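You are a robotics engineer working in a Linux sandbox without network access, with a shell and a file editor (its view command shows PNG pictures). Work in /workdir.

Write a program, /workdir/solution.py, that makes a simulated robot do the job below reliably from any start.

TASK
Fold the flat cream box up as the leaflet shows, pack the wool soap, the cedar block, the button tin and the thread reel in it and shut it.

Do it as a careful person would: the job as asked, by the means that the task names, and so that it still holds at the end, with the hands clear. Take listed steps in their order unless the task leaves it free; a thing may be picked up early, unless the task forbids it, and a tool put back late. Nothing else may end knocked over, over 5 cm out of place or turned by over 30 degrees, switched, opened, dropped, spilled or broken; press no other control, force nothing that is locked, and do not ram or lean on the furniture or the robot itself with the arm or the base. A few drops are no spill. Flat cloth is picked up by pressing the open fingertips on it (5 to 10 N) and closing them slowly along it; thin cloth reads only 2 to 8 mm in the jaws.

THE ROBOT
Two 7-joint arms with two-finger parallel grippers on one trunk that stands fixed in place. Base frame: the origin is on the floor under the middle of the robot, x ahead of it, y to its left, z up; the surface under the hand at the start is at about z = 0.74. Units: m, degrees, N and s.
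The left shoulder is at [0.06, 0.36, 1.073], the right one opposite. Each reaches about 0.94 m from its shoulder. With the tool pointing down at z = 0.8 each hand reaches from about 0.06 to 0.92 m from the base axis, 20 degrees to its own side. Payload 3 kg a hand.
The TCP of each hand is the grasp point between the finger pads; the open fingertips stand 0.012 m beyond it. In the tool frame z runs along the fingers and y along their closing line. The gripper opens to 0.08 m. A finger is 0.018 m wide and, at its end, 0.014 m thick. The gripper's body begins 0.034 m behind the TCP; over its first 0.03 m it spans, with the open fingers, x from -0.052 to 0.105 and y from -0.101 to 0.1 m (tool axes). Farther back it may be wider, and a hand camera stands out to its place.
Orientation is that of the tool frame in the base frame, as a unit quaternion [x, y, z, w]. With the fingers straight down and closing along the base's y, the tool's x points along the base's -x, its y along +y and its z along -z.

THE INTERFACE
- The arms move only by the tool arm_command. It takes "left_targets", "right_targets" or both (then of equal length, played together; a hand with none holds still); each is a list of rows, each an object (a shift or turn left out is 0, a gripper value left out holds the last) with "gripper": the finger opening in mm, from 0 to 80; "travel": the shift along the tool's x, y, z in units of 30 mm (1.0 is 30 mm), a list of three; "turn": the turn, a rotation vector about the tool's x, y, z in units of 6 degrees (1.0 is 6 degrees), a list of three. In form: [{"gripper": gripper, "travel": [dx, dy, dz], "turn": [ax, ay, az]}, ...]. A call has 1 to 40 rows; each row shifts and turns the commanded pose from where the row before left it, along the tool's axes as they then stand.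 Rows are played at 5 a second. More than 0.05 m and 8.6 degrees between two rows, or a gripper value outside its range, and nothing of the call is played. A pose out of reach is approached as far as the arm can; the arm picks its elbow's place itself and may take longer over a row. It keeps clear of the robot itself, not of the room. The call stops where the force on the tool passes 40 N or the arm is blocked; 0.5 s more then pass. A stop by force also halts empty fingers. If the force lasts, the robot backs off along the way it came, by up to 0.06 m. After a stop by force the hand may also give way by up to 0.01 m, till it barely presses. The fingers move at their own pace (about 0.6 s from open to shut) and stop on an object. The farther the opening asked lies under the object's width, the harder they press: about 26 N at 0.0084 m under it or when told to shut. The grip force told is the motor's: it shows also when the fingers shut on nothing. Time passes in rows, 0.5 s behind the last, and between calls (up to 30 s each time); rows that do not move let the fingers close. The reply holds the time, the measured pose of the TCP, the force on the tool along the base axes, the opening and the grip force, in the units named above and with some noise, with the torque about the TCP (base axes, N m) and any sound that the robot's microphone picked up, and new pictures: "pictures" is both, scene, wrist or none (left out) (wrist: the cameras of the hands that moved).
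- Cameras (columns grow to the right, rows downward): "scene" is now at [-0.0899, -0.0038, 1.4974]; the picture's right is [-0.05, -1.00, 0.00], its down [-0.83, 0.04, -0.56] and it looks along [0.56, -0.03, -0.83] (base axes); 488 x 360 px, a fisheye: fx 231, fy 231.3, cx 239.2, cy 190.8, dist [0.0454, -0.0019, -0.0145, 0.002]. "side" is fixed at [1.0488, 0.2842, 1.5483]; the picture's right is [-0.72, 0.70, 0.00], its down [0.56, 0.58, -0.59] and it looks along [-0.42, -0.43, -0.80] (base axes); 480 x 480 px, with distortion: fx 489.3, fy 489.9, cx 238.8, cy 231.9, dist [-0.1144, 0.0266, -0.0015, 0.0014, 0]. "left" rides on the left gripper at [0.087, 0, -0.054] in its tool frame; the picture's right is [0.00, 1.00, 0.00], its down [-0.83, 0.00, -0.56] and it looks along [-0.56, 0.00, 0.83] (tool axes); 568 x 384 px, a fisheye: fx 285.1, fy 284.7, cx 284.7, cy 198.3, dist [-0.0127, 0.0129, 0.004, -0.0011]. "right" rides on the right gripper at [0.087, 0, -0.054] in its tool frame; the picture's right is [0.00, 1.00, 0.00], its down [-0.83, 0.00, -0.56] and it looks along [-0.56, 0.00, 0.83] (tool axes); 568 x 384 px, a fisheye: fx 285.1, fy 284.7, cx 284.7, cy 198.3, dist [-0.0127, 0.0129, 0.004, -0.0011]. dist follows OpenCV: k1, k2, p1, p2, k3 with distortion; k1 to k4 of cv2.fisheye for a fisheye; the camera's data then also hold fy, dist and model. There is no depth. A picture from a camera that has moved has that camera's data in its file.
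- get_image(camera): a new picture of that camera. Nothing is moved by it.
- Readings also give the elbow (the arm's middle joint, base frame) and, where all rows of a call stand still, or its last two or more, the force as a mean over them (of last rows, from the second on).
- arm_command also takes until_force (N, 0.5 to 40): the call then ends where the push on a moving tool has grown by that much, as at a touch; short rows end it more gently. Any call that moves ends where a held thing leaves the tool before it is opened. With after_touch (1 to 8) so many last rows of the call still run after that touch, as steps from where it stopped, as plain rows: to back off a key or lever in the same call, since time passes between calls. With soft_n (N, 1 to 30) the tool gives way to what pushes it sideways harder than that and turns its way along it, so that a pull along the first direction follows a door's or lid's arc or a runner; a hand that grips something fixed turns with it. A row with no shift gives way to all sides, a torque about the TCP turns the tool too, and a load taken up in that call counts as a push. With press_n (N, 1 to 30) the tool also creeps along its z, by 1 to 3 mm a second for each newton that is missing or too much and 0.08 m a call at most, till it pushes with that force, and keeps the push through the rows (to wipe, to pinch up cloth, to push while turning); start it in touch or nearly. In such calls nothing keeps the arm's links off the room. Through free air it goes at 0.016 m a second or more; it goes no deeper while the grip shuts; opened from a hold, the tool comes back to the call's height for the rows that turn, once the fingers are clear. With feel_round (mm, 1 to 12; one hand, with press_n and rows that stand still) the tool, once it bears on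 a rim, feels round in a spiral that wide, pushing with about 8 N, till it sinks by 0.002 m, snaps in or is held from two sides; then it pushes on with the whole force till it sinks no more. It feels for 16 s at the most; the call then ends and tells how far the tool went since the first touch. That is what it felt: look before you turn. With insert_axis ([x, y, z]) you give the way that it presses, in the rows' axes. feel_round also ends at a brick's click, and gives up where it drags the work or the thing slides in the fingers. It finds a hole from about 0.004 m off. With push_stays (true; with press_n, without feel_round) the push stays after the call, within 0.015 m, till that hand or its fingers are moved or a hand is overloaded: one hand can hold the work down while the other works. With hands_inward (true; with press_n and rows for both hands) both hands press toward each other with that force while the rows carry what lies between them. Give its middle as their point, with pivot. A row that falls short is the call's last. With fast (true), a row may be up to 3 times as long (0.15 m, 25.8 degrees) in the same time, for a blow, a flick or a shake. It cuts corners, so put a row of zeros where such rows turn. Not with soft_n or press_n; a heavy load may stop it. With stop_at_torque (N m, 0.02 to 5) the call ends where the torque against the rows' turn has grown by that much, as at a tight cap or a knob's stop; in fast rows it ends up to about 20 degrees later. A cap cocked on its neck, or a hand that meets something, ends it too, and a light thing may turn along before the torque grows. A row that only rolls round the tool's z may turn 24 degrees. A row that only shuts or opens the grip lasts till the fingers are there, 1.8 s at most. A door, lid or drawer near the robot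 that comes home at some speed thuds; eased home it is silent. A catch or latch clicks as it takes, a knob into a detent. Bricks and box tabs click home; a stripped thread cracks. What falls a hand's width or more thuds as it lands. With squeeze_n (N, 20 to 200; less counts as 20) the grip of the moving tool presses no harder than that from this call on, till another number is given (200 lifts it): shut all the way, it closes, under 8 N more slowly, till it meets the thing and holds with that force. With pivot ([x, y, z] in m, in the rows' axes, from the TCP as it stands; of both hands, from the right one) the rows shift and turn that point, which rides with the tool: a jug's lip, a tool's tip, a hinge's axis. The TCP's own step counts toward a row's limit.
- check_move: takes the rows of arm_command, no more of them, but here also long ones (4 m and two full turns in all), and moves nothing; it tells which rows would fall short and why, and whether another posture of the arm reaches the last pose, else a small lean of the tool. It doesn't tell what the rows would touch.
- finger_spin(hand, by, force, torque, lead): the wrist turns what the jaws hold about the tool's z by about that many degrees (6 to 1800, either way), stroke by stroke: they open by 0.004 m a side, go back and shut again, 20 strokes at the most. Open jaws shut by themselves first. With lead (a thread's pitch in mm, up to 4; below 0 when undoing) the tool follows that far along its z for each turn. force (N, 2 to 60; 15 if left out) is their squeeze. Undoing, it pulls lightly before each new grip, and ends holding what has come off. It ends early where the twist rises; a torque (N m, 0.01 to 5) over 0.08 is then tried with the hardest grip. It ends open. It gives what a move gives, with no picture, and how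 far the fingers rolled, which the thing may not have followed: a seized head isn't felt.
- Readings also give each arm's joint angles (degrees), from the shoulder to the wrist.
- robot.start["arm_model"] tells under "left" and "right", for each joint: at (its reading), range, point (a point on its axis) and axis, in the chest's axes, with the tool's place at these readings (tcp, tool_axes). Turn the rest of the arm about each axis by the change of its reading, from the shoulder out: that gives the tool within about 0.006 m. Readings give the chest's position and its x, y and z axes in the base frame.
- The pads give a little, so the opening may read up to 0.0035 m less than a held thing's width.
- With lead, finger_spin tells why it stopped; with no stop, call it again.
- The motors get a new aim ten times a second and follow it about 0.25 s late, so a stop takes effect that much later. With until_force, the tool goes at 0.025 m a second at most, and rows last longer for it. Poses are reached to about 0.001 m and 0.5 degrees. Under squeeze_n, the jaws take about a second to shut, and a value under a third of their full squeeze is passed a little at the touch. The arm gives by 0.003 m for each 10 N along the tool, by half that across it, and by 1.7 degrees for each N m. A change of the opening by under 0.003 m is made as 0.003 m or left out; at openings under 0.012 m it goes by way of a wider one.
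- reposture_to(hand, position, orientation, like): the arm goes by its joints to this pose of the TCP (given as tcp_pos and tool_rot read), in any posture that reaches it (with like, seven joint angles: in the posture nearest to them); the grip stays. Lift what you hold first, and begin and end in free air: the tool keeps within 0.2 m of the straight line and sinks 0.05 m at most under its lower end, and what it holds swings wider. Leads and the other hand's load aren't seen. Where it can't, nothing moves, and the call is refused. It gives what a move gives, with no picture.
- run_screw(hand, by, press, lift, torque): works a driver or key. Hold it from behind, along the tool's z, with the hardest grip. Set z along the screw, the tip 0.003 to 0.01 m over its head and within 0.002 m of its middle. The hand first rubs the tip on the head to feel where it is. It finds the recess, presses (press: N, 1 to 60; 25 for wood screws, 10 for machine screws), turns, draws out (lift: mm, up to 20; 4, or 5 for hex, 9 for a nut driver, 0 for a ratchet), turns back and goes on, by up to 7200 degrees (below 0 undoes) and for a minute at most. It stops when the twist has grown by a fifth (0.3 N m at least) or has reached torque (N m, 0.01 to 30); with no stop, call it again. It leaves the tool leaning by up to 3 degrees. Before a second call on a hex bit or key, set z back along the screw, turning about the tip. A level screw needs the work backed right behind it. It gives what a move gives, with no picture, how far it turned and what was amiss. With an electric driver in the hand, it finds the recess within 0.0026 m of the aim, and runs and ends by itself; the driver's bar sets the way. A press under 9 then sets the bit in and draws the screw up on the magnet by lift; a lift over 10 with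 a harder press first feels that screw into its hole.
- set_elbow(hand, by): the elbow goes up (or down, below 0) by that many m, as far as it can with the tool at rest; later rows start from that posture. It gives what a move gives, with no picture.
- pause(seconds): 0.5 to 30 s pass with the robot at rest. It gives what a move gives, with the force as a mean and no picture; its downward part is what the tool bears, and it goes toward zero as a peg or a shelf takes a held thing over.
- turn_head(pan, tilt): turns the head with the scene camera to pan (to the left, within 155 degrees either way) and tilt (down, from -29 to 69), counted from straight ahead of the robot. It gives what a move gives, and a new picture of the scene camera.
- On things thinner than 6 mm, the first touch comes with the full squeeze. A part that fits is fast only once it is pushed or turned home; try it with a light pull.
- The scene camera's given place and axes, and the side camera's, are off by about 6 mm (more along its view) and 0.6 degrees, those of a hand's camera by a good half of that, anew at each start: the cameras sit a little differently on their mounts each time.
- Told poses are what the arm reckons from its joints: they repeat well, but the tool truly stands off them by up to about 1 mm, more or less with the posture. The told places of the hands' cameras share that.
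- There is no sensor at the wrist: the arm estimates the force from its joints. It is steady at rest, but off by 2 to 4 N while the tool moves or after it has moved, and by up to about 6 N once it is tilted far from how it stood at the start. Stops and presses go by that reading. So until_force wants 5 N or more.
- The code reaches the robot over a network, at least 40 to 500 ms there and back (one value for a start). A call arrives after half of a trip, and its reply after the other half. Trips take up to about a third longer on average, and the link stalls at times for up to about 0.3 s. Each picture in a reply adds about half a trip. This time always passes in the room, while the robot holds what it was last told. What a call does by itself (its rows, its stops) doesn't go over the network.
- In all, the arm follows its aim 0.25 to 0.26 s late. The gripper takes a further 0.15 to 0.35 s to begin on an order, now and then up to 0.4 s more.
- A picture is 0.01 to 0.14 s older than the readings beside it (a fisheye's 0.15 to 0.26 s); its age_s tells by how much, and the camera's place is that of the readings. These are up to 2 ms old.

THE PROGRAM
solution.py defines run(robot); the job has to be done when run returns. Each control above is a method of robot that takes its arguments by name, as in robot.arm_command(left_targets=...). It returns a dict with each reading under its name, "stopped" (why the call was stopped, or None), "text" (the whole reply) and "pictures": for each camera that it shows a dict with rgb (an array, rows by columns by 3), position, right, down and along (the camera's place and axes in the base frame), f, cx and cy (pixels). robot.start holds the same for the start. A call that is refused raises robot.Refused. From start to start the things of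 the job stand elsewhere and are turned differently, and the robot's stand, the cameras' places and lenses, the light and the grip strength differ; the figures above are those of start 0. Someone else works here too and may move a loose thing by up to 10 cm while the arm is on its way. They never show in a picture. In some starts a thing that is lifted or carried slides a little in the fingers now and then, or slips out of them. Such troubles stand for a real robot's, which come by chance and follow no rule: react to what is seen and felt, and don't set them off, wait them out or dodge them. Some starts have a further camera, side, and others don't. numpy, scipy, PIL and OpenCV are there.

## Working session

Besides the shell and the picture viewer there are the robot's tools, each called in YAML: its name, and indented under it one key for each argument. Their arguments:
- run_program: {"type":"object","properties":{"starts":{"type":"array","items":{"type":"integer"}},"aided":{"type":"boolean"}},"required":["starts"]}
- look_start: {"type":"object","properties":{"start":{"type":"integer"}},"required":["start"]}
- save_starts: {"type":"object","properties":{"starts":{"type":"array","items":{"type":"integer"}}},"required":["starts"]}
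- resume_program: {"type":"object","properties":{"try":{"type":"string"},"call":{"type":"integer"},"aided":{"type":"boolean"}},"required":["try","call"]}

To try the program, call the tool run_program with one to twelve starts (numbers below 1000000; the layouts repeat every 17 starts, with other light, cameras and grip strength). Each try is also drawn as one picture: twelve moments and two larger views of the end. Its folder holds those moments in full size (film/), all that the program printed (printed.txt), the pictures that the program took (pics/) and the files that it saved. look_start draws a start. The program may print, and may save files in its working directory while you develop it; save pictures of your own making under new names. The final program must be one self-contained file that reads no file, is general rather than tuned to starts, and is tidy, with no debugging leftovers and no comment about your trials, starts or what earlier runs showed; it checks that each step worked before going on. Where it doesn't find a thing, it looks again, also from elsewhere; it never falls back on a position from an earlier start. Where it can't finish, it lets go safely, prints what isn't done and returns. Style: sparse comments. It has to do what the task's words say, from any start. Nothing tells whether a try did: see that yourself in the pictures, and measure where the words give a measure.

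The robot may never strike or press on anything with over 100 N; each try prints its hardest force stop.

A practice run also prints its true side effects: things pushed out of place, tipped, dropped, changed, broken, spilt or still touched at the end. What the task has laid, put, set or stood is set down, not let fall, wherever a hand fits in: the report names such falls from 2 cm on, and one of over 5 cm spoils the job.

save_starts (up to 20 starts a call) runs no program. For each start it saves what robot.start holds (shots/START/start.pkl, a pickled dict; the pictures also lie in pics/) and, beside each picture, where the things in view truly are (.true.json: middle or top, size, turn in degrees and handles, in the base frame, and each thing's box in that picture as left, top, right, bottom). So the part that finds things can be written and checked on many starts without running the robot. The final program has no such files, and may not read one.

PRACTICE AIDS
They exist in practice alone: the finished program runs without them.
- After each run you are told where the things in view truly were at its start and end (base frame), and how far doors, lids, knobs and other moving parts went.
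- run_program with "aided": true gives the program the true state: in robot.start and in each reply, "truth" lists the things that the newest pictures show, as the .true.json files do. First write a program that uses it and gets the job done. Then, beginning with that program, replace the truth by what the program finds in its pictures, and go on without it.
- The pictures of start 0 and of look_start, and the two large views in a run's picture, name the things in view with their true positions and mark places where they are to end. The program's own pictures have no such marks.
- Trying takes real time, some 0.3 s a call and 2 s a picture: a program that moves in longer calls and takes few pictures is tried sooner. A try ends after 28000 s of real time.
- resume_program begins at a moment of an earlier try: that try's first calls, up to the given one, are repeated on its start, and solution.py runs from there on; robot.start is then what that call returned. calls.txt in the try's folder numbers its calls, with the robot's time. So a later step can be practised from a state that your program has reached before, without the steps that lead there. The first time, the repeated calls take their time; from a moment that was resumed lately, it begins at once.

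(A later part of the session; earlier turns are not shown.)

View /workdir/runs/157_start137/film.png

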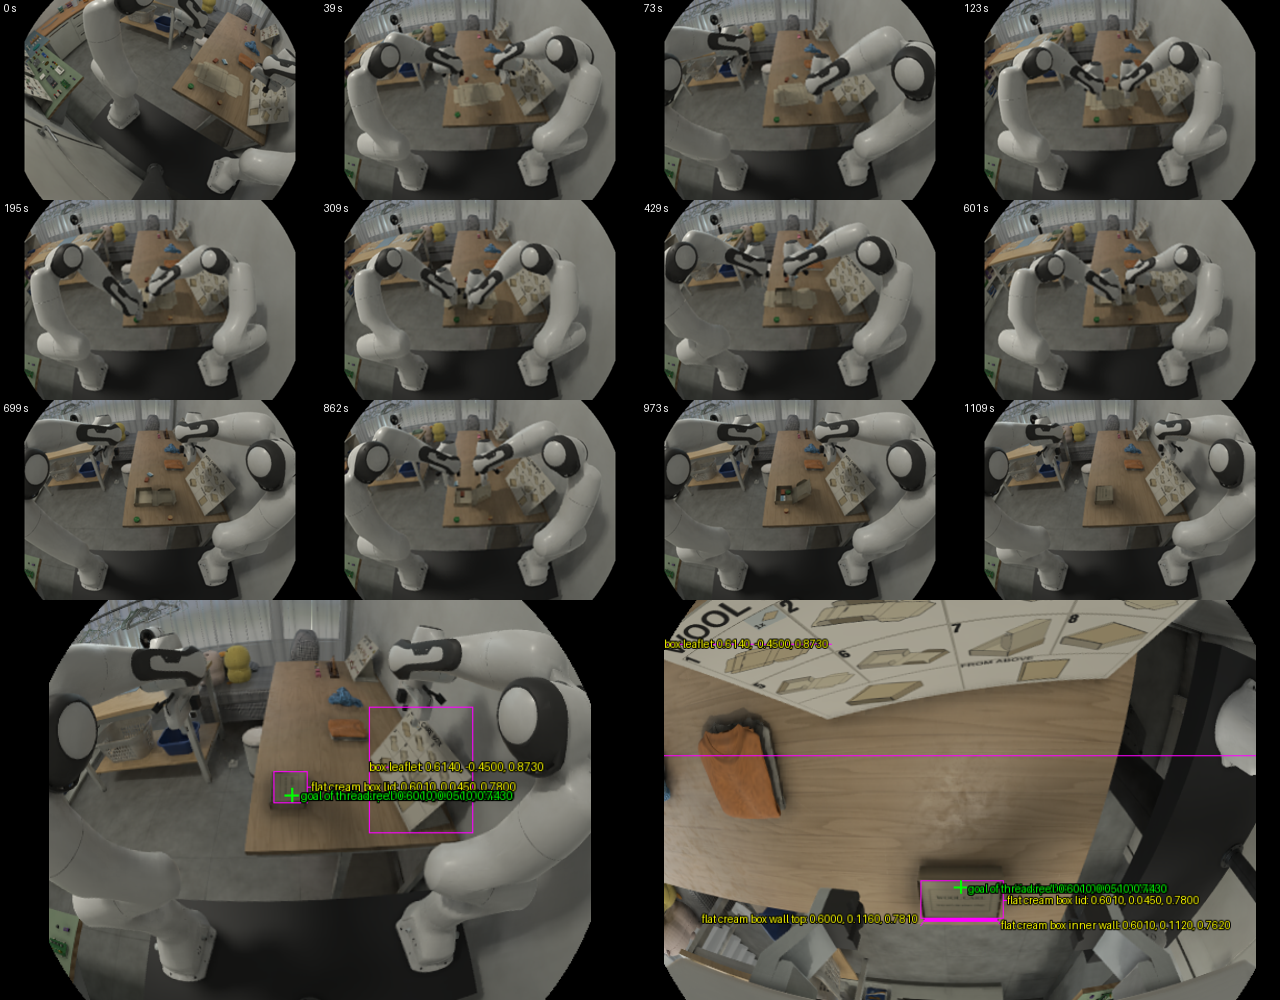

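```bash
cd /workdir && sed -n 1000,1500p solution.py
```

```text
                        self.box = box
                        return views
        raise Failed('the box is not to be seen')

    def find_thing(self, thing, views):
        near = np.linalg.norm(GRID[..., :2] - self.box.origin[:2], axis=2) < 520
        for attempt in range(3):
            place, yaw, quality = thing.search(self.overview(attempt) if attempt else views, self.box.origin[2], near)
            if quality > thing.sure:
                thing.place, thing.yaw = place, yaw
                return
        raise Failed('the %s is not to be seen' % thing.name)

    def inspect(self, thing):
        """Finds a thing that has been moved or has fallen, however it has come to lie."""
        near, thing.tip = thing.place * (1, 1, 0) + self.box.origin * Z, None
        close = self.look(40)
        solids = self.solids(thing) + self.box.solids()
        for attempt in range(4):
            views = close + self.overview(attempt)
            guess = thing.search(views, near[2], self.table.top, solids) if attempt else thing.fit(views, near, 110, solids)
            place, yaw, tip, quality = thing.fit_tipped(views, guess[0], solids)
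            if quality > thing.sure:
                thing.place, thing.yaw = (place, yaw) if tip else thing.fit(views, place, 6, solids)[:2]
                thing.tip = tip
                return
        raise Lost('the %s is not to be seen' % thing.name)

    def notice_moves(self, views, things):
        """Those of the things that the views show somewhere else than before, found anew."""
        moved = []
        for thing in things:
            place, _, quality = thing.fit(views, thing.place, 110, self.solids(thing) + self.box.solids())
            if not thing.tip and quality > thing.sure and np.linalg.norm(place - thing.place) > 24:
                self.inspect(thing)
                moved.append(thing)
        return moved

    def survey(self):
        for _ in range(3):
            for camera in CAMERAS:
                self.fixes[camera][:], self.woods[camera][:] = 0, 0
            views = self.find_box()
            for view in views:
                view.fix[:3] = view.told @ (self.box.origin - box_guesses(view, self.box, [self.box.yaw], 40)[0].origin)
            self.box = fit_box(views, self.box, {**PLACE_DOUBT, **MOUNT_DOUBT}, WIDE_FIT)
            for view in views:
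                view.wood[:] = wood_tone(view, self.box)
            covered = distance_from(paint(self.box.corners())) < 10
            for thing in self.things:
                self.find_thing(thing, views)
                covered |= np.linalg.norm(GRID[..., :2] - thing.place[:2], axis=2) < thing.radius + 22
            self.table = Table(views[0], self.box, covered)
            if self.calibrate(views):
                return
        raise Failed('the views of the blank do not agree')

    def calibrate(self, views):
        """Finds how the cameras sit on their mounts from views of the blank; tells whether these agree."""
        middle = self.box.world(55 * Y)
        for turn, tilt, distance in ((90, -22, 250), (-90, 0, 260), (-90, -22, 230), (0, 14, 240), (0, -8, 280)):
            goals = {}
            for h, out in OUTWARD.items():
                camera = rot(Z, turn * out[1]) @ out
                R = lean(camera, tilt) @ upright(camera)
                p = middle + (125 if turn else 70) * out - R @ (distance * CAMERA_AXIS + CAMERA_PLACE)
                goals[h] = p + out * max(0, 135 - 3 * min(tilt, 0) * (turn == 0) - (p - middle) @ out), R
            if leeway(goals) > 0 and min(self.clearance(h, [goals[h]], 80) for h in HANDS) > 15:
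                self.fly(goals)
                views = views + self.pictures(HANDS)
        self.box = fit_box(views, self.box, {'z': 1.5, **PLACE_DOUBT, **MOUNT_DOUBT}, WIDE_FIT, self.solids())
        return min(agreement([view], self.box, self.solids()) for view in views) > 0.45

    def look(self, focus=0, creases=()):
        """Looks at the box from both ends, and measures where it is and how far the creases are folded."""
        def guesses():
            for shift in (0, -7, 7):
                yield self.box.but(shift * self.box.axes[:, 1])
            yield from scan_place(views, self.box, self.solids())

        for least in (0.55, 0.42):
            middle = focus * Y + max(185, self.ceiling() - self.box.origin[2] + 10) * Z
            self.fly({h: self.box.pose(middle + 100 * self.side(h), upright(self.side(h)), 0 * Z) for h in HANDS})
            self.arms.spread_elbows()
            views, best, box = self.pictures(HANDS), 0, None
            for guess in guesses():
                fit = self.measure(views, guess, dict(creases))
                best, box = max((best, box), (agreement(views, fit, self.solids()), fit), key=lambda pair: pair[0])
                if best > 0.66:
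                    break
            if best > least:
                self.place_box(box)
                self.focus = focus
                return views
            self.place_box(next(scan_place(self.overview(), self.box, self.solids())))
        raise Failed('the box does not look as it should')

    def place_box(self, box):
        """What is packed has gone along with the box."""
        for thing in self.things:
            if is_packed(self.box, thing):
                thing.place, thing.yaw = box.world(self.box.local(thing.place)), thing.yaw + box.yaw - self.box.yaw
        self.box = box

    def measure(self, views, box, creases):
        def scanned(guess):
            for name, (low, high) in creases.items():
                guess = scan_crease(views, guess, name, np.arange(low, high + 1, 3.0), solids)
            return guess

        def fitted(guess):
            guess = fit_box(views, scanned(guess), PLACE_DOUBT, (8, 6, 4, 3, 2), solids)
            return fit_box(views, scanned(guess), {**PLACE_DOUBT, **dict.fromkeys(creases, 5)}, (2.5, 2, 1.5, 1, 1), solids)

        solids = self.solids()
        if 'lid' not in creases:
            return fitted(box)
        contents_show = any(thing.fit(views, thing.place, 20, self.solids(thing))[2] > thing.sure for thing in self.things)
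        fits = [fitted(box.but(angles=angles)) for angles in ({}, SHUT, *SPRUNG_OPEN)]
        return max((fit for fit in fits if not (contents_show and is_shut(fit.angles))),
                   key=lambda fit: support(views, fit, solids), default=box)

    def gap(self, points, but=None):
        """The least gap from the points to the leaflet, the things and the raised parts of the box."""
        raised = [solid for solid, corners in zip(self.box.solids(), self.box.corners())
                  if corners[:, 2].max() > self.box.origin[2] + 8]
        return min(self.table.leaflet_gap(points).min(), gap_to(raised + self.solids(but), points))

    def clearance(self, h, poses, opening, but=None):
        hand = hand_points(opening, 3.5 if len(poses) == 1 else 12)
        arm = np.vstack([forearm_balls(h, pose) for pose in poses])
        return min(self.gap(np.vstack([hand @ pose[1].T + pose[0] for pose in poses]), but),
                   (self.table.leaflet_gap(arm).min() if self.may_brush_lid else self.gap(arm, but)) - BALL)


def ease_off(bench, let_go=False):
    """Takes the weight off the fingers before the hands go anywhere."""
    arms = bench.arms
    with contextlib.suppress(Failed, bench.robot.Refused):
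        if let_go:
            arms.both({h: [arms.aim[h] + (arms.opening(h) + 16,)] for h in HANDS})
        arms.both({h: [(arms.pose(h)[0] + 4 * Z, arms.aim[h][1])] for h in HANDS})


def attempt(bench, what, action, *arguments):
    try:
        action(*arguments)
        ease_off(bench)
    except Failed as trouble:
        print('%s: %s' % (what, trouble))
        ease_off(bench, let_go=True)


# ---------------------------------------------------------------- carrying things

WORK_ZONES = ((163, -135, 230), (90, -235, 385))


class Grasp:
    """A way to hold a thing: the hand, its camera's bearing from the thing's length, and its lean.

    A tipped thing is set down with another lean, which lays it flat or nearly so.
    """

    def __init__(self, thing, h, turn, tilt, slack):
        self.thing, self.hand, self.turn, self.tilt = thing, h, turn, tilt
        self.width = thing.size[int(abs(wrap(turn, 180)) < 45)]
        skew = 0 if thing.round else abs(wrap(turn, 90))
        self.opening = min(80, self.width + slack + 0.6 * skew)
        self.rise, flat = 0, tilt
        if thing.tip:
            angle = thing.tip.angle * cs(turn - thing.tip.turn)[0]
            depths = thing.size[[2, thing.tip.turn // 90]] / 2 / (np.abs(cs(angle)) + 1e-6)
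            self.rise, flat = thing.tip.middle + depths.min() - thing.size[2], wrap(tilt - angle + 14, 180) - 14
        self.last_tilt = np.clip(flat, -47, 19)
        self.cost = abs(tilt) + 1.2 * skew + 0.3 * self.width - 5 * slack + 1.5 * abs(flat - self.last_tilt)

    def pose(self, place, yaw, last=False):
        camera, (tilt, rise) = rot(Z, yaw + self.turn) @ X, (self.last_tilt, 0) if last else (self.tilt, self.rise)
        R = lean(camera, tilt) @ upright(camera)
        return place + (5 + rise + np.abs(cs(tilt)) @ (8, 8.5)) * Z - 4 * R[:, 2], R

    def strain(self, pose):
        """How awkward a pose is for the arm."""
        room, turn = leeway({self.hand: pose}), bearing(self.hand, pose[1])
        reach = pose[0] - SHOULDER[self.hand]
        inward = np.degrees(np.arctan2(-reach @ OUTWARD[self.hand], reach[0]))
        if room < 6 or not -112 - min(inward, 30) < turn < 140:
            return np.inf
        return 0.4 * max(0, 45 - room) - 0.01 * room + 0.03 * abs(turn)


def hover(pose, distance=80):
    return pose[0] - distance * pose[1][:, 2], pose[1]


def level_with(pose, other):
    return up(pose, other[0][2] - pose[0][2])


def find_way(bench, grasp, goal, yaw):
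    """The hand's poses on the lowest clear way to above the goal, or None."""
    thing, box = grasp.thing, bench.box
    x, y, _ = box.local(thing.place)
    aside = np.sign(x) * max(abs(x), 175)
    for lift in (10, 28, 49):
        for vias in ([], [(x, 20)], [(aside, y), (aside, 20)]):
            poses = [grasp.pose(box.world((*via, lift)), thing.yaw) for via in [(x, y)] + vias]
            poses += [level_with(grasp.pose(goal, yaw, last), poses[0]) for last in (False, True)]
            rows = bench.arms.path(grasp.hand, poses, 8, poses[0])
            body = (thing.body() + box.world((x, y, lift)) - poses[0][0]) @ poses[0][1]
            if (max(map(grasp.strain, poses)) < np.inf and bench.gap(np.vstack([body @ R.T + p for p, R in rows]), thing) > 4.5
                    and bench.clearance(grasp.hand, rows[::2], grasp.width, thing) > 6):
                return poses[1:]


def rated_grasps(bench, thing, packing):
    """The grasps that the thing can be taken with where it lies, each with its cost."""
    turns = range(0, 180, 30) if thing.round else [0] if packing else (0, 15, 30, 72, 90, 108, 150, 165)
    turns = [thing.tip.turn] if thing.tip else turns
    tilts = (0, -10, -19, 10) + (() if packing else (-29, -38, -47, 19))
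    for h, turn, tilt in itertools.product(HANDS, np.r_[turns, np.add(turns, 180)], tilts):
        for slack in (22, 10):
            grasp = Grasp(thing, h, turn, tilt, slack)
            start = grasp.pose(thing.place, thing.yaw)
            cost = grasp.cost + grasp.strain(start) + 12 * sum(start[1][:, 0] @ camera > 0.8 for camera in thing.snags)
            room = bench.clearance(h, [start], grasp.opening, thing) if cost < np.inf else 0
            if room > slack / 11 and bench.clearance(h, [hover(start, 45), hover(start), up(hover(start), 60)], 80, thing) > 2:
                yield cost + 2 * max(0, 15 - room), grasp
                break


def plan_carry(bench, thing, goals, cameras=None, suits=None):
    """The easiest way to the first goal that has one; cameras tells, by hand, how the hand may face there."""
    grasps = list(rated_grasps(bench, thing, bool(cameras)))
    for goal in goals:
        options = []
        for cost, grasp in grasps:
            if cameras:
                yaws = [np.degrees(np.arctan2(c[1], c[0])) - grasp.turn for c in cameras[grasp.hand]]
            else:
                yaws = thing.yaw + vec(0, -30, 30, -60, 60, -90, 90)
            for yaw in yaws:
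                askew = 0.03 * abs(wrap(yaw - thing.yaw)) + 0.25 * abs(wrap(yaw, 180)) * (not thing.round)
                options.append((cost + askew + grasp.strain(grasp.pose(goal, yaw, True)), grasp, yaw))
        clear = ((grasp, yaw) for cost, grasp, yaw in sorted(options, key=lambda option: option[0]) if cost < np.inf
                 and bench.clearance(grasp.hand, [grasp.pose(goal, yaw, True)], 0 if cameras else grasp.opening, thing) > 2
                 and (not suits or suits(*goal, yaw)))
        for grasp, yaw in itertools.islice(clear, 6):
            way = find_way(bench, grasp, goal, yaw)
            if way:
                return goal, yaw, grasp, way


def sight(bench, thing, views, reach):
    """Finds a thing anew; tells whether it was about where it was expected."""
    def unmoved():
        thing.yaw = yaw + wrap(thing.yaw - yaw, 180) * (not thing.round)
        return np.linalg.norm(thing.place - place) < 14 and abs(thing.yaw - yaw) < 18

    place, yaw = thing.place, thing.yaw
    thing.place, thing.yaw, quality = thing.fit(views, place, reach, bench.solids(thing) + bench.box.solids())
    if quality > thing.sure and unmoved():
        return True
    thing.place, thing.yaw = place, yaw
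    bench.inspect(thing)
    return not thing.tip and unmoved()


def carry(bench, thing, goal, yaw, grasp, way):
    """Takes a thing to goal; after any mishap it only finds out where and how the thing then lies."""
    arms, h, above = bench.arms, grasp.hand, hover(grasp.pose(thing.place, thing.yaw))
    thing.snags.append(above[1][:, 0])
    bench.fly({**IDLE, h: above})
    if not thing.tip and not sight(bench, thing, bench.pictures([h]), 110):
        return
    if np.linalg.norm(arms.aim[h][0] - above[0]) > 10:
        bench.fly({**IDLE, h: above})
    start, end = grasp.pose(thing.place, thing.yaw), grasp.pose(goal, yaw, True)
    arms.go(h, hover(start, 45), hover(start, 45), step=15, grip=grasp.opening)
    if arms.go(h, start, step=5, until_force=12):
        arms.go(h, hover(start), step=15)
        return bench.inspect(thing)
    arms.go(h, start, grip=0)
    try:
        if arms.opening(h) < 12:
            raise Failed('nothing in the fingers')
        arms.go(h, level_with(start, way[0]), step=10, carrying=True)
        arms.go(h, *way, step=22, carrying=True)
        thing.snags = []
    except Failed as trouble:
        print('%s: %s' % (thing.name, trouble))
    if arms.opening(h) > 12:
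        arms.go(h, level_with(arms.aim[h], up(end, -1)), step=5, until_force=8, carrying=True)
    arrived = not thing.tip and np.linalg.norm(arms.pose(h)[0] - end[0]) < 5
    thing.place, thing.yaw = goal + (arms.aim[h][0] - end[0]) * (1, 1, 0), yaw * (not thing.round)
    arms.go(h, arms.aim[h], grip=max(arms.opening(h), grasp.width) + 8)
    arms.go(h, hover(arms.aim[h]), step=14)
    arms.go(h, arms.aim[h], grip=80)
    if arrived:
        sight(bench, thing, bench.pictures([h]), 60)
    else:
        bench.inspect(thing)


def plan_drag(bench, thing):
    """The hand, and its poses at both ends of a pull with the outer edge of one fingertip."""
    axes, half, options = rot(Z, thing.yaw), thing.size / 2, []
    for h, turn, tilt, inset in itertools.product(HANDS, (-40, -30, -20, 20, 30, 40), (-38, -46, -52), (16, 12, 9)):
        back, finger = unit((SHOULDER[h] - thing.place) * (1, 1, 0)), np.sign(turn)
        camera = rot(Z, turn) @ -back
        spot = axes @ (np.clip(back @ axes * (1 if thing.round else 3), -1, 1) * (half - inset)) + thing.size * Z
        R = rot(camera, 10 * finger) @ lean(camera, tilt) @ upright(camera)
        start = thing.place + spot - R @ vec(-8, 52 * finger, TIP), R
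        end = start[0] - (stretch(thing.place) - 820) * X, R
        reach, room = leeway({h: start}), bench.clearance(h, [start, end], 80, thing)
        if min(reach, room) > -8 and bench.table.top[tuple(cell_of(thing.place + end[0] - start[0]))]:
            options.append((min(reach, 6) + 0.5 * min(room, 12) + 0.7 * inset + 0.2 * tilt, (h, start, end)))
    if not options:
        raise Failed('the %s is out of reach' % thing.name)
    return max(options, key=lambda option: option[0])[1]


def drag(bench, thing):
    """Draws a thing that lies beyond every grasp nearer under a fingertip."""
    arms, (h, start, end) = bench.arms, plan_drag(bench, thing)
    bench.fly({**IDLE, h: up(end, 60)})
    seen_at = thing.place
    if not sight(bench, thing, bench.pictures([h]), 110) or np.linalg.norm(arms.aim[h][0] - up(end, 60)[0]) > 10:
        return
    start = start[0] + thing.place - seen_at, start[1]
    for height, step in ((12, 10), (-3, 3)):
        with contextlib.suppress(OutOfReach):
            arms.go(h, up(start, height), up(start, height), step=step)
    arms.go(h, up(end, -3), step=5)
    arms.go(h, up(end, 15), hover(up(end, 15)), step=10)
    thing.place = thing.place + end[0] - start[0]
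    sight(bench, thing, bench.pictures([h]), 60)


def zone(box, half_width, low, high):
    return box.world([(x, y, 0) for x in (-half_width, half_width) for y in (low, high)])


def set_aside(bench, thing, blocked, wanted, suits=None):
    """Takes a thing to a free spot of the table near wanted, if it can to a place and yaw that suit."""
    table, xy = bench.table, GRID[..., :2]
    free = (blocked > thing.radius + 6) & (distance_from(~table.top) > 28) & (table.free > 60)
    free &= xy[..., 1] > table.foot(xy[..., 0]) + 80
    free &= stretch(GRID) < 830
    for other in bench.things:
        free &= (other is thing) | (np.linalg.norm(xy - other.place[:2], axis=2) > thing.radius + other.radius + 32)
    spots = []
    for near in [wanted] * 8 + [thing.place] * 6:
        if free.any():
            spots.append(GRID[free][np.linalg.norm(xy[free] - near[:2], axis=1).argmin()] + bench.box.origin * Z)
            free &= np.linalg.norm(xy - spots[-1][:2], axis=2) > 40
    plan = suits and plan_carry(bench, thing, spots, suits=suits) or plan_carry(bench, thing, spots)
    if plan:
        carry(bench, thing, *plan)
    elif stretch(thing.place) > 845:
        drag(bench, thing)
    else:
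        raise Failed('there is no way to move the ' + thing.name)


def work_place(bench):
    """Where the blank should lie for both hands to get at all its edges."""
    table = bench.table
    for x in np.arange(np.clip(table.near + 232, 570, 630), 555, -3):
        if bench.front == 'left':
            yaw, wanted, low, high = 180, 55, table.foot(x - 60) + 397, table.left - 85
        else:
            yaw, wanted, low, high = 0, -55, table.foot(x) + 275, table.left - 160
        y = np.clip(wanted, low, high) if low < high else max(high, low - 8)
        far_ears = {h: vec(x + 91, y, 0) + 98 * OUTWARD[h] for h in HANDS}
        if all(np.linalg.norm((far_ears[h] - SHOULDER[h])[:2]) < 744 for h in HANDS):
            break
    return bench.box.but((vec(x, y, 0) - bench.box.origin) * (1, 1, 0), wrap(yaw - bench.box.yaw))


def slide_path(box, goal):
    n = int(max(np.linalg.norm(goal.origin - box.origin) / 8, abs(goal.yaw - box.yaw) / 2)) + 1
    return [box.but((goal.origin - box.origin) * k / n, (goal.yaw - box.yaw) * k / n) for k in range(n + 1)]


def clear_way(bench, goal, things):
    """Moves the things out of the box's way to goal, and out of the hands' way there."""
    swept = [corners for box in slide_path(bench.box, goal) for corners in box.corners()]
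    blocked = distance_from(paint(swept + [zone(goal, *limits) for limits in WORK_ZONES]))
    for moves in range(16):
        in_way = [thing for thing in things if blocked[tuple(cell_of(thing.place))] < thing.radius - 3]
        if not in_way:
            return moves
        attempt(bench, 'clearing the way', set_aside, bench, in_way[0], blocked, in_way[0].place)
    raise Failed('the things could not be moved out of the way')


def slide_blank(bench, goal):
    """Slides the blank under the fingertips of both hands, which also feel the table's height."""
    arms, force = bench.arms, 18
    spots = {bench.front: vec(0, -40, CARD), bench.back: vec(0, 160, CARD)}

    def press(h, box):
        return box.pose(spots[h], upright(bench.side(h)))

    bench.fly({h: up(press(h, bench.box), 25) for h in HANDS})
    arms.both({h: [arms.loaded(h, press(h, bench.box), force * Z)] * 3 for h in HANDS}, step=3)
    height = np.mean([arms.pose(h)[0][2] for h in HANDS]) - TIP - CARD
    bench.box.origin[2] = goal.origin[2] = np.clip(height, bench.box.origin[2] - 2, bench.box.origin[2] + 2)
    path = slide_path(bench.box, goal)
    friction = {h: 0.4 * force * unit(press(h, bench.box)[0] - press(h, goal)[0]) for h in HANDS}
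    arms.play({h: [arms.loaded(h, press(h, box), force * Z + friction[h]) for box in path] for h in HANDS})
    bench.box = goal


def arrange(bench):
    clear_way(bench, work_place(bench), bench.things)
    for _ in range(9):
        bench.notice_moves(bench.look(55), bench.things)
        goal = work_place(bench)
        if clear_way(bench, goal, bench.things):
            continue
        off = np.abs(goal.origin - bench.box.origin)
        if off[0] < 8 and off[1] < 5 and abs(goal.yaw - bench.box.yaw) < 3:
            return
        attempt(bench, 'sliding the blank', slide_blank, bench, goal)
    raise Failed('the blank does not slide to its work place')


# ---------------------------------------------------------------- folding

def wall_point(angle, radius):
    """(outward, up) of a point on the outer face of a panel folded up from the table."""
    c, s = cs(angle)
    return vec(radius * c + CARD / 2 * s, radius * s + CARD / 2 * (1 - c))


def outer_corner(R, direction, opening=0, x=0):
    """The tool point at the outer edge of the fingertip that lies toward direction."""
    return vec(x, (FINGER + opening / 2) * np.sign(R[:, 1] @ direction), TIP)


def toward_robot(box):
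    return -X * np.sign(box.axes[0, 0])


def come_down(bench, h, pose, opening):
    """Brings a hand from its own end of the box to just above pose."""
    arms = bench.arms
    arms.glide({h: [(pose[0] + bench.box.axes @ (40 * bench.side(h)) + 110 * Z, pose[1], opening), up(pose, 55), up(pose, 55)]})
    if arms.go(h, up(pose, 8), step=5, until_force=12):
        raise Failed('something is in the way')


def pin(bench, h, x, y, tilt, opening=80, force=26, against=0 * X):
    """Holds the card down with a leaning hand's fingertips."""
    arms, box, side = bench.arms, bench.box, bench.side(h)
    pose = box.pose(vec(x, y, CARD), lean(side, tilt) @ upright(side), vec(8, 0, TIP))
    come_down(bench, h, pose, opening)
    arms.go(h, arms.loaded(h, pose, force * Z), arms.loaded(h, pose, force * Z + box.axes @ against), step=3)
    if arms.force(h)[2] < 0.4 * force:
        raise Failed('the card is not under the fingers')


class Fold:
    """Folds a flat panel up: a finger's side lifts its edge by friction, then pushes it over from behind."""

    def __init__(self, bench, h, name, length, camera, places, leans=(14, 20), opening=0):
        self.bench, self.arms, self.box, self.hand = bench, bench.arms, bench.box, h
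        panel = PANELS[NAMES.index(name)]
        self.hinge, self.out, self.length = panel.hinge * (1, 1, 0), panel.out, length
        self.camera, self.places, self.leans, self.opening = camera, places, leans, opening
        self.corner = outer_corner(upright(camera), -self.out, opening, 8)
        self.shift = 0

    def pose(self, grip, point, tilt):
        tilt = min(tilt, 0.4 * tilt) if self.opening else tilt
        R = lean(self.out, tilt) @ lean(self.camera, self.leans[grip]) @ upright(self.camera)
        return self.box.pose(self.hinge + self.places[grip] + (point[0] + self.shift) * self.out + point[1] * Z, R, self.corner)

    def on_edge(self, grip, angle, tilt, push, drop=0, down=0):
        point = wall_point(angle, self.length) - drop * cs(90 - tilt)
        force = self.box.axes @ (vec(self.out, Z).T @ cs(angle)) * push + down * Z
        return self.arms.loaded(self.hand, self.pose(grip, point, tilt), force)

    def key_poses(self):
        return [self.pose(0, (self.length + 8, 0), -3), self.pose(0, (self.length + 4, 22), 6),
                self.pose(1, (self.length + 2, 20), 10), self.pose(1, wall_point(150, 0.72 * self.length), 0)]

    def feel_edge(self, pushes):
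        arms, h = self.arms, self.hand
        start = self.pose(0, (self.length + 4, 0), -3)
        come_down(self.bench, h, start, self.opening)
        arms.go(h, up(start, 2), arms.loaded(h, start, 3 * Z), step=5)
        for push in pushes:
            arms.go(h, self.on_edge(0, 0, -3, push, down=3), step=3)
            p, R = arms.pose(h)
            off = (self.box.local(p + R @ self.corner) - self.hinge) @ self.out - self.shift - self.length
            self.shift += off
            if push == pushes[-1] and off > -0.8:
```

```bash
cd /workdir && sed -n 1500,1997p solution.py
```

```text
            if push == pushes[-1] and off > -0.8:
                return
        raise Failed('the edge is not where it was seen')

    def lift(self, push):
        """Tells whether the edge stayed on the finger."""
        arms, h = self.arms, self.hand
        self.feel_edge((7, push, push, push))
        arms.go(h, *[self.on_edge(0, angle, np.interp(angle, [8, 42], [-3, 8]), push) for angle in range(4, 47, 6)])
        held = arms.lag(h) @ self.box.axes @ self.out > 2
        arms.go(h, self.pose(0, (self.length + 4, 22), 5), self.pose(1, (self.length + 6, 14), 0))
        return held

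    def push_over(self, start, top, dwell):
        arms, h, length = self.arms, self.hand, self.length
        x, z = wall_point(start, length)
        drop = np.clip(z - 1, 0, 0.36 * length)
        behind, way = self.pose(1, (x + 6, z - drop), 0), []
        if np.linalg.norm(behind[0] - arms.aim[h][0]) > 25:
            come_down(self.bench, h, behind, self.opening)
        arms.go(h, behind, behind, behind, self.on_edge(1, start, 0, 7, drop), step=3)
        for angle in np.arange(start, min(85, top), 7):
            way.append(self.on_edge(1, angle, np.interp(angle, [20, 45, 60, 90], [0, 10, 10, 0]),
                                    np.interp(angle, [35, 70], [9, 0]), np.interp(angle, [45, 75], [drop, 0.28 * length])))
        for angle in np.linspace(min(92, top), top, int(max(top - 92, 0) / 8) + 2):
            force = self.box.axes @ (vec(self.out, Z).T @ cs(angle - 90)) * np.interp(angle, [92, 140], [4, 8])
            way.append(arms.loaded(h, self.pose(1, wall_point(angle, 0.72 * length), 0), force))
        arms.go(h, *way, step=8)
        arms.wait(dwell)
        back = [self.pose(1, wall_point(angle, 0.72 * length), 0) for angle in np.linspace(top, 60, 6)]
        arms.go(h, *back, self.pose(1, (0.8 * length, 55), 0))


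def persist(bench, what, focus, creases, done, action, tries=7):
    """Repeats an action till a look at the box shows that it has worked."""
    for count in range(tries + 1):
        if count or focus != bench.focus:
            moved = bench.notice_moves(bench.look(focus, creases if count else ()), unpacked(bench))
            if moved:
                clear_way(bench, bench.box, moved)
                bench.look(focus)
        if done(bench.box.angles):
            return
        if count < tries:
            attempt(bench, what, action, count)
    raise Failed(what + ' did not work')


def fold_panel(bench, name, focus, stances, goal, top=160, dwell=10, push=12):
    """stances gives the choice of (fold, pinning hand, where it pins, its opening)."""
    def room(stance):
        fold, holder, (x, y), _ = stance
        side = bench.side(holder)
        pinned = bench.box.pose(vec(x, y, CARD), lean(side, 21) @ upright(side))
        return min(leeway({fold.hand: pose, holder: pinned}) for pose in fold.key_poses())

    def action(count):
        fold, holder, (x, y), opening = max(stances(), key=room)
        angle = bench.box.angles[name]
        pin(bench, holder, x, y, 21, opening, 28, -4.5 * fold.out)
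        if angle > 9 or fold.lift(push + min(count, 3)):
            fold.push_over(angle if angle > 9 else 15, top + 4 * (angle > goal - 15), dwell)

    ears = {child.name: (-36, 6) for child in PANELS if child.parent == name}
    persist(bench, 'folding the ' + name, focus, {name: (0, 0.66 * top), **ears}, lambda angles: angles[name] > goal, action)


def fold_sides(bench):
    for s, side in SIDES.items():
        def stances():
            return [(Fold(bench, h, side + ' side', SIDE_HEIGHT, bench.side(h), (12 * bench.side(h), 42 * bench.side(h))),
                     holder, (-14 * s, 50 * bench.side(holder)[1]), 80) for h, holder in (HANDS, HANDS[::-1])]

        fold_panel(bench, side + ' side', 0, stances, 82)


def sweep_ear(bench, h, s, top=155):
    """A fingertip swings the ear at this hand's end of a side wall round into the box."""
    arms, box, end = bench.arms, bench.box, bench.side(h)
    c, n = cs(box.angles[SIDES[s] + ' side'])
    along, inward = vec(s * c, 0, n), vec(-s * n, 0, c)

    def pose(angle, gap=0, height=None):
        ear, face = vec(end, inward).T @ cs(angle), vec(end, inward).T @ cs(angle + 90)
        radius = np.interp(angle, [-40, 0, 55, 90, 150], [24, 35, 35, 28, 30])
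        radius -= vec(12, 8.5, 0) * np.clip(2 * face, -1, 1) @ ear
        point = s * SIDE_X * X + EAR_Y * end + 14 * along + radius * ear - (1.5 + gap + np.abs(face) @ (12, 8.5, 0)) * face
        point[2] = height or np.interp(angle, [40, 115], [8, 15])
        return box.pose(point, lean(s * X, np.interp(angle, [40, 80], [9, 0])) @ lean(end, 10) @ upright(end))

    come_down(bench, h, pose(-45, 6), 0)
    arms.go(h, pose(-45, 6), *map(pose, np.linspace(-35, top, 15)), step=12)
    arms.wait(3)
    arms.go(h, *map(pose, np.linspace(top, 60, 5)), pose(60, height=65))


def straighten(bench, h, s):
    """Nudges a side wall upright."""
    end = bench.side(h)
    R, corner = lean(end, 10) @ upright(end), outer_corner(upright(end), -s * X, x=8)
    way = [(97, 60), (97, 29), (86, 29), (81, 29), (81, 29), (92, 29), (92, 60)]
    bench.arms.go(h, *[bench.box.pose(vec(s * x, 35 * end[1], z), R, corner) for x, z in way], step=12)


def fold_ears(bench):
    for end, h, holder, hold in ((' back ear', bench.back, bench.front, (-58, 14, 70)),
                                 (' front ear', bench.front, bench.back, (130, 12, 80))):
        def action(count):
            pin(bench, holder, 0, *hold, force=20)
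            for s, side in SIDES.items():
                if bench.box.angles[side + end] < 80:
                    sweep_ear(bench, h, s, 155 + 3 * min(count, 2))
                    if h == bench.front:
                        straighten(bench, h, s)

        creases = {side + end: (-36, 120) for side in SIDES.values()}
        persist(bench, 'folding the ears', 0, {**{side + ' side': (72, 100) for side in SIDES.values()}, **creases},
                lambda angles: min(angles[name] for name in creases) >= 80, action, 4)


class Front:
    """Raises the front wall by its far edge and rolls the inner wall over the ears into its slots."""

    LENGTH = FRONT_HEIGHT + RIM_WIDTH + INNER_HEIGHT
    OPENING = 44
    BEND = ((-132.2, 42.4, 0), (-121.6, 49.8, 0), (-106.9, 55.6, 0), (-98, 60.9, 0), (-86.6, 64.9, 3),
            (-75.3, 67, 6), (-65.6, 66.9, 6), (-55.6, 64.9, 5), (-48.5, 61.4, 4))
    ROLL = ((-51, 54, -92), (-46, 47, -85), (-43, 41, -80), (-42, 33, -76), (-42, 26, -73), (-42, 19, -70),
            (-42, 13, -70), (-42, 8, -70), (-47, 8, -69), (-52, 8, -68), (-57, 8, -67), (-60, 8, -65))
    GATHER = ((-85, 27, 32, 50), (-76, 29, 32, 42), (-71, 29, 30, 34), (-71, 28, 18, 28))

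    def __init__(self, bench):
        self.bench, self.arms, self.box, self.hand = bench, bench.arms, bench.box, bench.front
        self.R, self.shift = upright(toward_robot(self.box)), 1.7

    def pose(self, y, z, tilt=0, opening=OPENING):
        return self.box.pose(vec(0, y, z), lean(-Y, tilt) @ self.R, outer_corner(self.R, Y, opening)) + (opening,)

    def on_edge(self, angle, tilt, push, down=0, drop=0):
        x, z = wall_point(angle, self.LENGTH)
        force = self.box.axes @ (vec(-Y, Z).T @ cs(angle)) * push + down * Z
        return self.arms.loaded(self.hand, self.pose(FRONT_Y - x - self.shift, z - drop, tilt), force)

    def edge(self):
        R, t = self.box.frames()[NAMES.index('inner wall')]
        return self.box.local(R @ vec(0, FRONT_Y - self.LENGTH, 0) + t)[1:]

    def lift(self):
        arms, h = self.arms, self.hand
        start = self.pose(FRONT_Y - self.LENGTH - 5, 0, -3)
        come_down(self.bench, h, start, self.OPENING)
        arms.go(h, up(start, 2), arms.loaded(h, start, 3 * Z), step=5)
        for _ in range(3):
            arms.go(h, self.on_edge(0, -3, 7, down=3), step=3)
            p, R = arms.pose(h)
            edge = self.box.local(p + R @ outer_corner(self.R, Y, arms.opening(h)))[1]
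            off = FRONT_Y - self.LENGTH - self.shift - edge
            self.shift += off
            if off > -0.8:
                break
        arms.go(h, *[self.on_edge(angle, np.interp(angle, [5, 40], [-3, 10]), np.interp(angle, [20, 45], [7, 5]))
                     for angle in range(4, 45, 5)])
        arms.go(h, self.pose(-155, 45, 3))

    def bend(self):
        arms, h, (y, z) = self.arms, self.hand, self.edge()
        start, angle = self.pose(y - 6, max(z - 5, 0.5)), np.degrees(np.arctan2(z, FRONT_Y - y))
        come_down(self.bench, h, start, self.OPENING)
        arms.go(h, start, *[self.on_edge(a, 0, 5, drop=5) for a in np.linspace(max(angle, 4), max(angle, 27), 4)], step=8)
        arms.go(h, *[self.pose(*point) for point in self.BEND], step=5)

    def gather(self):
        """Raises a wall that has sprung back half rolled: the outer finger lifts it, the inner one bears on it."""
        x, z = wall_point(min(self.box.angles['front wall'], 50), FRONT_HEIGHT)
        way = [self.box.pose(vec(0, y, height), lean(-Y, tilt) @ self.R, outer_corner(self.R, -Y, opening - 2 * FINGER)) + (opening,)
               for y, height, tilt, opening in ((FRONT_Y - x - 9, max(z - 8, 1), 32, 58),) + self.GATHER]
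        come_down(self.bench, self.hand, way[0], way[0][2])
        for pose in way:
            self.arms.go(self.hand, pose, step=4)

    def roll(self, first):
        arms, h, holder = self.arms, self.hand, self.bench.back
        p, R = arms.pose(holder)
        arms.go(holder, *[(p + self.box.axes @ step, R) for step in ((0, 0, 4), (0, 35, 8), (0, 70, 70))], step=20)
        for inner, z, outer in self.ROLL[first:]:
            arms.go(h, self.pose(inner + FINGER, z, 0, inner - outer), step=4)
            if arms.force(h)[2] > 20:
                arms.go(h, up(arms.pose(h), 2), grip=60)
                raise Failed('the inner wall has caught on something')

    def straddle(self):
        self.arms.glide({self.bench.back: [self.box.pose(vec(0, 160, 170), upright(Y))]})
        come_down(self.bench, self.hand, self.pose(-29, 30, 0, 40), 40)

    def latch(self):
        """Drags the pinched inner wall down into its slots."""
        arms, h, pinch = self.arms, self.hand, self.arms.aim[self.hand]
        for force in (12, 20, 26, 30, 32):
            if arms.clicks < 2:
                arms.go(h, arms.loaded(h, up(pinch, -4), force * Z), step=3)
        arms.go(h, up(pinch, -5), step=4)
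        arms.go(h, arms.aim[h], grip=60)
        arms.go(h, up(pinch, 62), step=10)


def fold_front(bench):
    """The front wall stays upright only once both its tabs have clicked home."""
    def holds(angles):
        return angles['front wall'] > 84 and (bench.arms.clicks >= 2 or len(pinches) > 4)

    def action(count):
        front, angles = Front(bench), bench.box.angles
        if angles['front wall'] <= 84:
            pin(bench, bench.back, 0, 52, 24, 0, 24)
        if front.edge()[1] < 5 and angles['front wall'] < 30:
            return front.lift()
        if angles['front wall'] > 84:
            pinches.append(count)
            front.straddle()
            front.roll(6)
        elif angles['rim'] + angles['inner wall'] < 70:
            front.bend()
            front.roll(0)
        else:
            front.gather()
            front.roll(5)
        angles.update(TRAY)
        front.latch()

    pinches, creases = [], {'front wall': (0, 93), 'rim': (0, 100), 'inner wall': (0, 110)}
    persist(bench, 'rolling the front wall', -30, creases, holds, action, 12)
    bench.box.angles.update(TRAY)


def fold_wings(bench):
    for s, side in SIDES.items():
        def stances():
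            return [(Fold(bench, bench.back, side + ' wing', WING_HEIGHT, Y, (187 * Y, 200 * Y)), bench.front, (-14 * s, 126), 80)]

        fold_panel(bench, side + ' wing', 150, stances, 90)


def fold_flap(bench):
    """The flap is left well short of square, so that it springs against the front wall when tucked in."""
    def stances():
        near = toward_robot(bench.box)
        fold = Fold(bench, bench.back, 'flap', FLAP_HEIGHT, near, (54 * near, 54 * near), (12, 12), 70)
        return [(fold, bench.front, (-14 * near[0], 148), 50)]

    fold_panel(bench, 'flap', 150, stances, 44, 96, 0.5, 14)


# ---------------------------------------------------------------- packing and shutting

def lid_point(back, lid, along_lid, flap=None, along_flap=0):
    """(y, z) of a point on the outer face of the lid, or of its flap."""
    point = vec(BACK_Y, CARD / 2) + 39.8 * cs(back) + along_lid * cs(back + lid)
    if flap is None:
        return point + CARD / 2 * cs(back + lid - 90)
    return point + along_flap * cs(back + lid + flap) + CARD / 2 * cs(back + lid + flap - 90)


class Lid:
    """The back hand works the lid while the front hand holds the box down by its rim."""

    OPENING, TILT = 60, 30
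    OVER = ((5, 105), (15, 100), (25, 95), (35, 88), (45, 80), (54, 74))

    def __init__(self, bench):
        self.bench, self.arms, self.box = bench, bench.arms, bench.box
        self.hand, self.holder = bench.back, bench.front
        self.R = upright(toward_robot(self.box))
        self.angle = self.box.angles['back wall'] + self.box.angles['lid'] - 90
        self.rim = self.box.pose(vec(0, -66.5, 42), lean(-Y, 40) @ upright(-Y), vec(8.5, 0, TIP))

    def hold(self):
        come_down(self.bench, self.holder, self.rim, 70)
        self.arms.go(self.holder, self.arms.loaded(self.holder, self.rim, 21 * Z), step=4)
        self.check_hold(2.5)

    def check_hold(self, lag):
        if self.arms.lag(self.holder)[2] < lag:
            raise Failed('the rim is not under the fingers')

    def on_flap(self, angle, out=0, height=14):
        tilt = np.interp(angle, [0, 25, 90], [15, 12, -32])
        point = vec(BACK_Y, CARD / 2) + 161.5 * cs(angle) + height * cs(90 - tilt) + out * cs(-tilt)
        return self.box.pose(vec(0, *point), lean(Y, tilt) @ self.R)

    def raise_back(self):
        """Swings the lid up by its flap and holds it there till the back wall's crease has set."""
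        arms, h, start = self.arms, self.hand, max(self.box.angles['back wall'], 0)
        self.hold()
        come_down(self.bench, h, self.on_flap(start, 6, 24), 44)
        arms.go(h, self.on_flap(start, 6, 16), self.on_flap(start) + (24,), self.on_flap(start) + (0,), step=12)
        arms.go(h, *map(self.on_flap, np.linspace(start, 80, 20)))
        arms.wait(15)
        arms.go(h, *map(self.on_flap, np.linspace(76, 50, 7)))
        arms.go(h, self.on_flap(50), grip=50)
        arms.go(h, self.on_flap(50, 0, 70), step=15)

    def behind(self, point, opening, inner=False):
        """The back hand with the outer or inner edge of its forward fingertip at (y, z)."""
        corner = outer_corner(self.R, -Y, opening - 2 * FINGER * inner)
        return self.box.pose(vec(0, *point), lean(Y, self.TILT) @ self.R, corner) + (opening,)

    def astride(self, lid, back=68, opening=OPENING):
        """One finger holds the back wall upright, and the other bears on the lid."""
        inner = 90 - lid <= self.TILT
        y = back - (self.OPENING + FINGER * (not inner)) * cs(self.TILT)[0]
        c, s = cs(90 - lid)
        return self.behind((y, 41.3 + (CARD / 2 + (BACK_Y - y) * s) / c), opening, inner)

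    def before(self, point, tilt=26):
        return self.box.pose(vec(0, *point), lean(-Y, tilt) @ upright(-Y), vec(-8.5, 0, TIP))

    def tuck(self, lid, flap, along, ahead):
        return self.before(lid_point(90, lid, 121, flap, along) + (ahead, 0))

    def away(self, back, lid):
        return up(self.behind(lid_point(back, lid, 215), 0), 30)

    def bring_over(self):
        arms, h, back, lid = self.arms, self.hand, self.box.angles['back wall'], self.box.angles['lid']
        if self.angle < 55:
            arms.glide({h: [self.away(back, lid), self.behind(lid_point(back - 7, lid, 175), 0)]})
            along = np.interp(lid, *zip(*self.OVER))
            arms.go(h, *[self.behind(lid_point(angle, lid, along), 0) for angle in np.linspace(back - 7, 85, 6)], step=20)
            arms.go(h, *[self.behind(lid_point(90, np.clip(lid, angle, 54), min(along, radius)), 80)
                         for angle, radius in self.OVER], step=12)
            arms.go(h, *[self.astride(63, 70, opening) for opening in (80, 75, 70, 65, 60, 60, 60)], step=5)
        else:
            come_down(self.bench, h, self.astride(self.angle - 2, 77), self.OPENING)
            arms.go(h, self.astride(max(self.angle, 60), 77), self.astride(max(self.angle + 3, 63), 70), step=5)
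        self.check_hold(1.2)

    def tuck_in(self):
        """The front hand keeps the flap bent while the lid comes down, till its tip is inside the box."""
        arms, h, holder = self.arms, self.hand, self.holder
        start = max(60, self.angle)
        along = np.interp(start, [60, 77, 80], [18, 14, 11])
        arms.go(holder, up(self.rim, 2), self.before((-85, 58), 40), self.before((-90, 232 - 2 * start), 28), step=12)
        arms.go(holder, *[self.tuck(start, flap, along, ahead)
                          for flap, ahead in ((0, 0), (40, 0), (55, 0), (70, 0), (85, 1), (95, 2), (100, 3.5))], step=6)
        for lid, lead, along in ((65, 2.5, 17), (70, 3, 16), (74, 3.5, 15), (77, 4, 14), (80, 4.5, 11)):
            if lid > start:
                give = np.clip((arms.lag(h) - arms.lag(holder)) @ self.box.axes @ Y, 3.5, 8)
                arms.play({h: line(arms.aim[h], self.astride(lid + lead), 1.5),
                           holder: line(arms.aim[holder], self.tuck(lid, 100, along, give), 3)})
        arms.go(holder, self.before((-60, 54)), self.before((-85, 62), 30), step=4)

    def press(self):
        arms, h = self.arms, self.hand
        arms.go(h, self.astride(88), self.astride(93), step=2)
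        arms.go(h, up(self.astride(91.5), -min(arms.lag(h)[2], 5)))
        arms.wait(10)
        arms.go(h, self.astride(90, 71), self.astride(80, 74), step=2)
        arms.go(h, up(arms.aim[h], 80), step=8)

    def close(self):
        self.hold()
        try:
            self.bring_over()
            if self.angle < 81:
                self.tuck_in()
            self.press()
        except Failed:
            self.arms.go(self.hand, self.away(45, 5))  # or the lid would spring against this hand and shove the box along
            raise


def raise_back_wall(bench):
    persist(bench, 'raising the back wall', 40, {'back wall': (0, 93), 'flap': (36, 60)},
            lambda angles: angles['back wall'] > 30, lambda count: Lid(bench).raise_back(), 4)


def wall_gap(box, points):
    x, y, _ = box.local(points).T
    return min(80 - np.abs(x).max(), y.min() + 58, 67 - y.max())


def is_packed(box, thing):
    return thing.body()[:, 2].max() < 37 and wall_gap(box, thing.body() + thing.place) > -3


def unpacked(bench):
    return [thing for thing in bench.things if not is_packed(bench.box, thing)]


def is_astray(box, thing):
    askew = abs(wrap(thing.yaw - box.yaw, 180)) * (not thing.round)
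    return thing.tip or askew > 15 or np.linalg.norm(box.local(thing.place) - thing.slot) > 10


def free_slots(bench, thing):
    """Its own place in the box, or the nearest ones that no other thing takes up."""
    box, shape = bench.box, thing.skin()[0] @ bench.box.axes.T
    shifts = sorted(itertools.product(range(-84, 85, 7), range(-70, 71, 7), [0]), key=np.linalg.norm)
    places = [box.world(thing.slot + shift) for shift in shifts]
    return [place for place in places
            if wall_gap(box, shape + place) > 9 and gap_to(bench.solids(thing), shape + place) > 3][:12]


def plan_packing(bench, thing):
    x, y, _ = bench.box.axes.T
    cameras = {bench.front: [-y], bench.back: []} if thing.round else dict.fromkeys(HANDS, (x, -x))
    slots = free_slots(bench, thing)
    crowded = any(is_packed(bench.box, other) and is_astray(bench.box, other) for other in bench.things if other is not thing)
    return None if thing.tip else plan_carry(bench, thing, slots if crowded else slots[:1], cameras)


def can_pack(bench, thing, x, y, z, yaw):
    """Whether the thing could be packed from there, with the back wall raised."""
    back = bench.box.angles['back wall']
    with supposing(bench, box=bench.box.but(angles={'back wall': back if back > 20 else 36})):
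        with supposing(thing, place=vec(x, y, z), yaw=yaw, tip=None):
            return bool(plan_packing(bench, thing))


def bring_near(bench, thing):
    box = bench.box
    beside = box.world((np.sign(box.local(thing.place)[0]) * 150, -70, 0))
    blocked = distance_from(paint(box.corners() + [zone(box, 125, -100, 270)]))
    thing.stations.append(thing.place)
    for station in thing.stations:
        blocked[np.linalg.norm(GRID[..., :2] - station[:2], axis=2) < 25] = 0
    set_aside(bench, thing, blocked, beside, functools.lru_cache(None)(functools.partial(can_pack, bench, thing)))


def fetch(bench):
    """While the lid still lies flat, brings near what it will be in the way of."""
    for thing in bench.things:
        for _ in range(6):
            if len(thing.stations) > 1 and stretch(thing.place) < 790 or can_pack(bench, thing, *thing.place, thing.yaw):
                break
            attempt(bench, 'fetching the ' + thing.name, bring_near, bench, thing)
    bench.look(40)


def pack_thing(bench, thing):
    with supposing(bench, may_brush_lid=len(thing.stations) > 3):
        plan = plan_packing(bench, thing)
        if plan:
            carry(bench, thing, *plan)
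        else:
            bring_near(bench, thing)


def next_thing(bench, left):
    """The round things go in last, since the fingers need their room to set the others down."""
    due = sorted((thing for thing in left if thing.round == left[0].round), key=lambda thing: len(thing.stations) // 3)
    return next((thing for thing in due if plan_packing(bench, thing)), due[0])


def pack(bench):
    tidied = []
    for _ in range(24):
        left = unpacked(bench)
        if not left:
            return
        strays = [thing for thing in bench.things if thing not in left and is_astray(bench.box, thing) and tidied.count(thing) < 2]
        tidied += strays[:1]
        first = strays[0] if strays else next_thing(bench, left)
        attempt(bench, 'packing the ' + first.name, pack_thing, bench, first)
        views = bench.look(40, {'back wall': (21, 54)})
        bench.notice_moves(views, unpacked(bench))
        for thing in bench.things:
            if is_packed(bench.box, thing) and not thing.tip:
                sight(bench, thing, views, 30)
    raise Failed('the %s is not in the box' % left[0].name)


def shut(bench):
    persist(bench, 'shutting the lid', 40, {'back wall': (0, 87), 'lid': (0, 96), 'flap': (24, 90)},
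            is_shut, lambda count: Lid(bench).close())


# ---------------------------------------------------------------- the job

STEPS = (('finding the box and the things', Bench.survey), ('laying the blank out', arrange),
         ('the side walls', fold_sides), ('the ears', fold_ears), ('the front wall', fold_front),
         ("the lid's wings", fold_wings), ("the lid's flap", fold_flap), ('fetching the things', fetch),
         ('the back wall', raise_back_wall), ('packing', pack), ('shutting the lid', shut))


def run(robot):
    bench = Bench(robot)
    for done, (_, step) in enumerate(STEPS):
        try:
            step(bench)
        except (Failed, Lost, robot.Refused) as trouble:
            print('Stopped: %s. Not done: %s.' % (trouble, ', '.join(name for name, _ in STEPS[done:])))
            ease_off(bench, let_go=True)
            break
    try:
        bench.fly(IDLE)
    except (Failed, robot.Refused) as trouble:
        print('The hands could not be drawn back: %s' % trouble)
```

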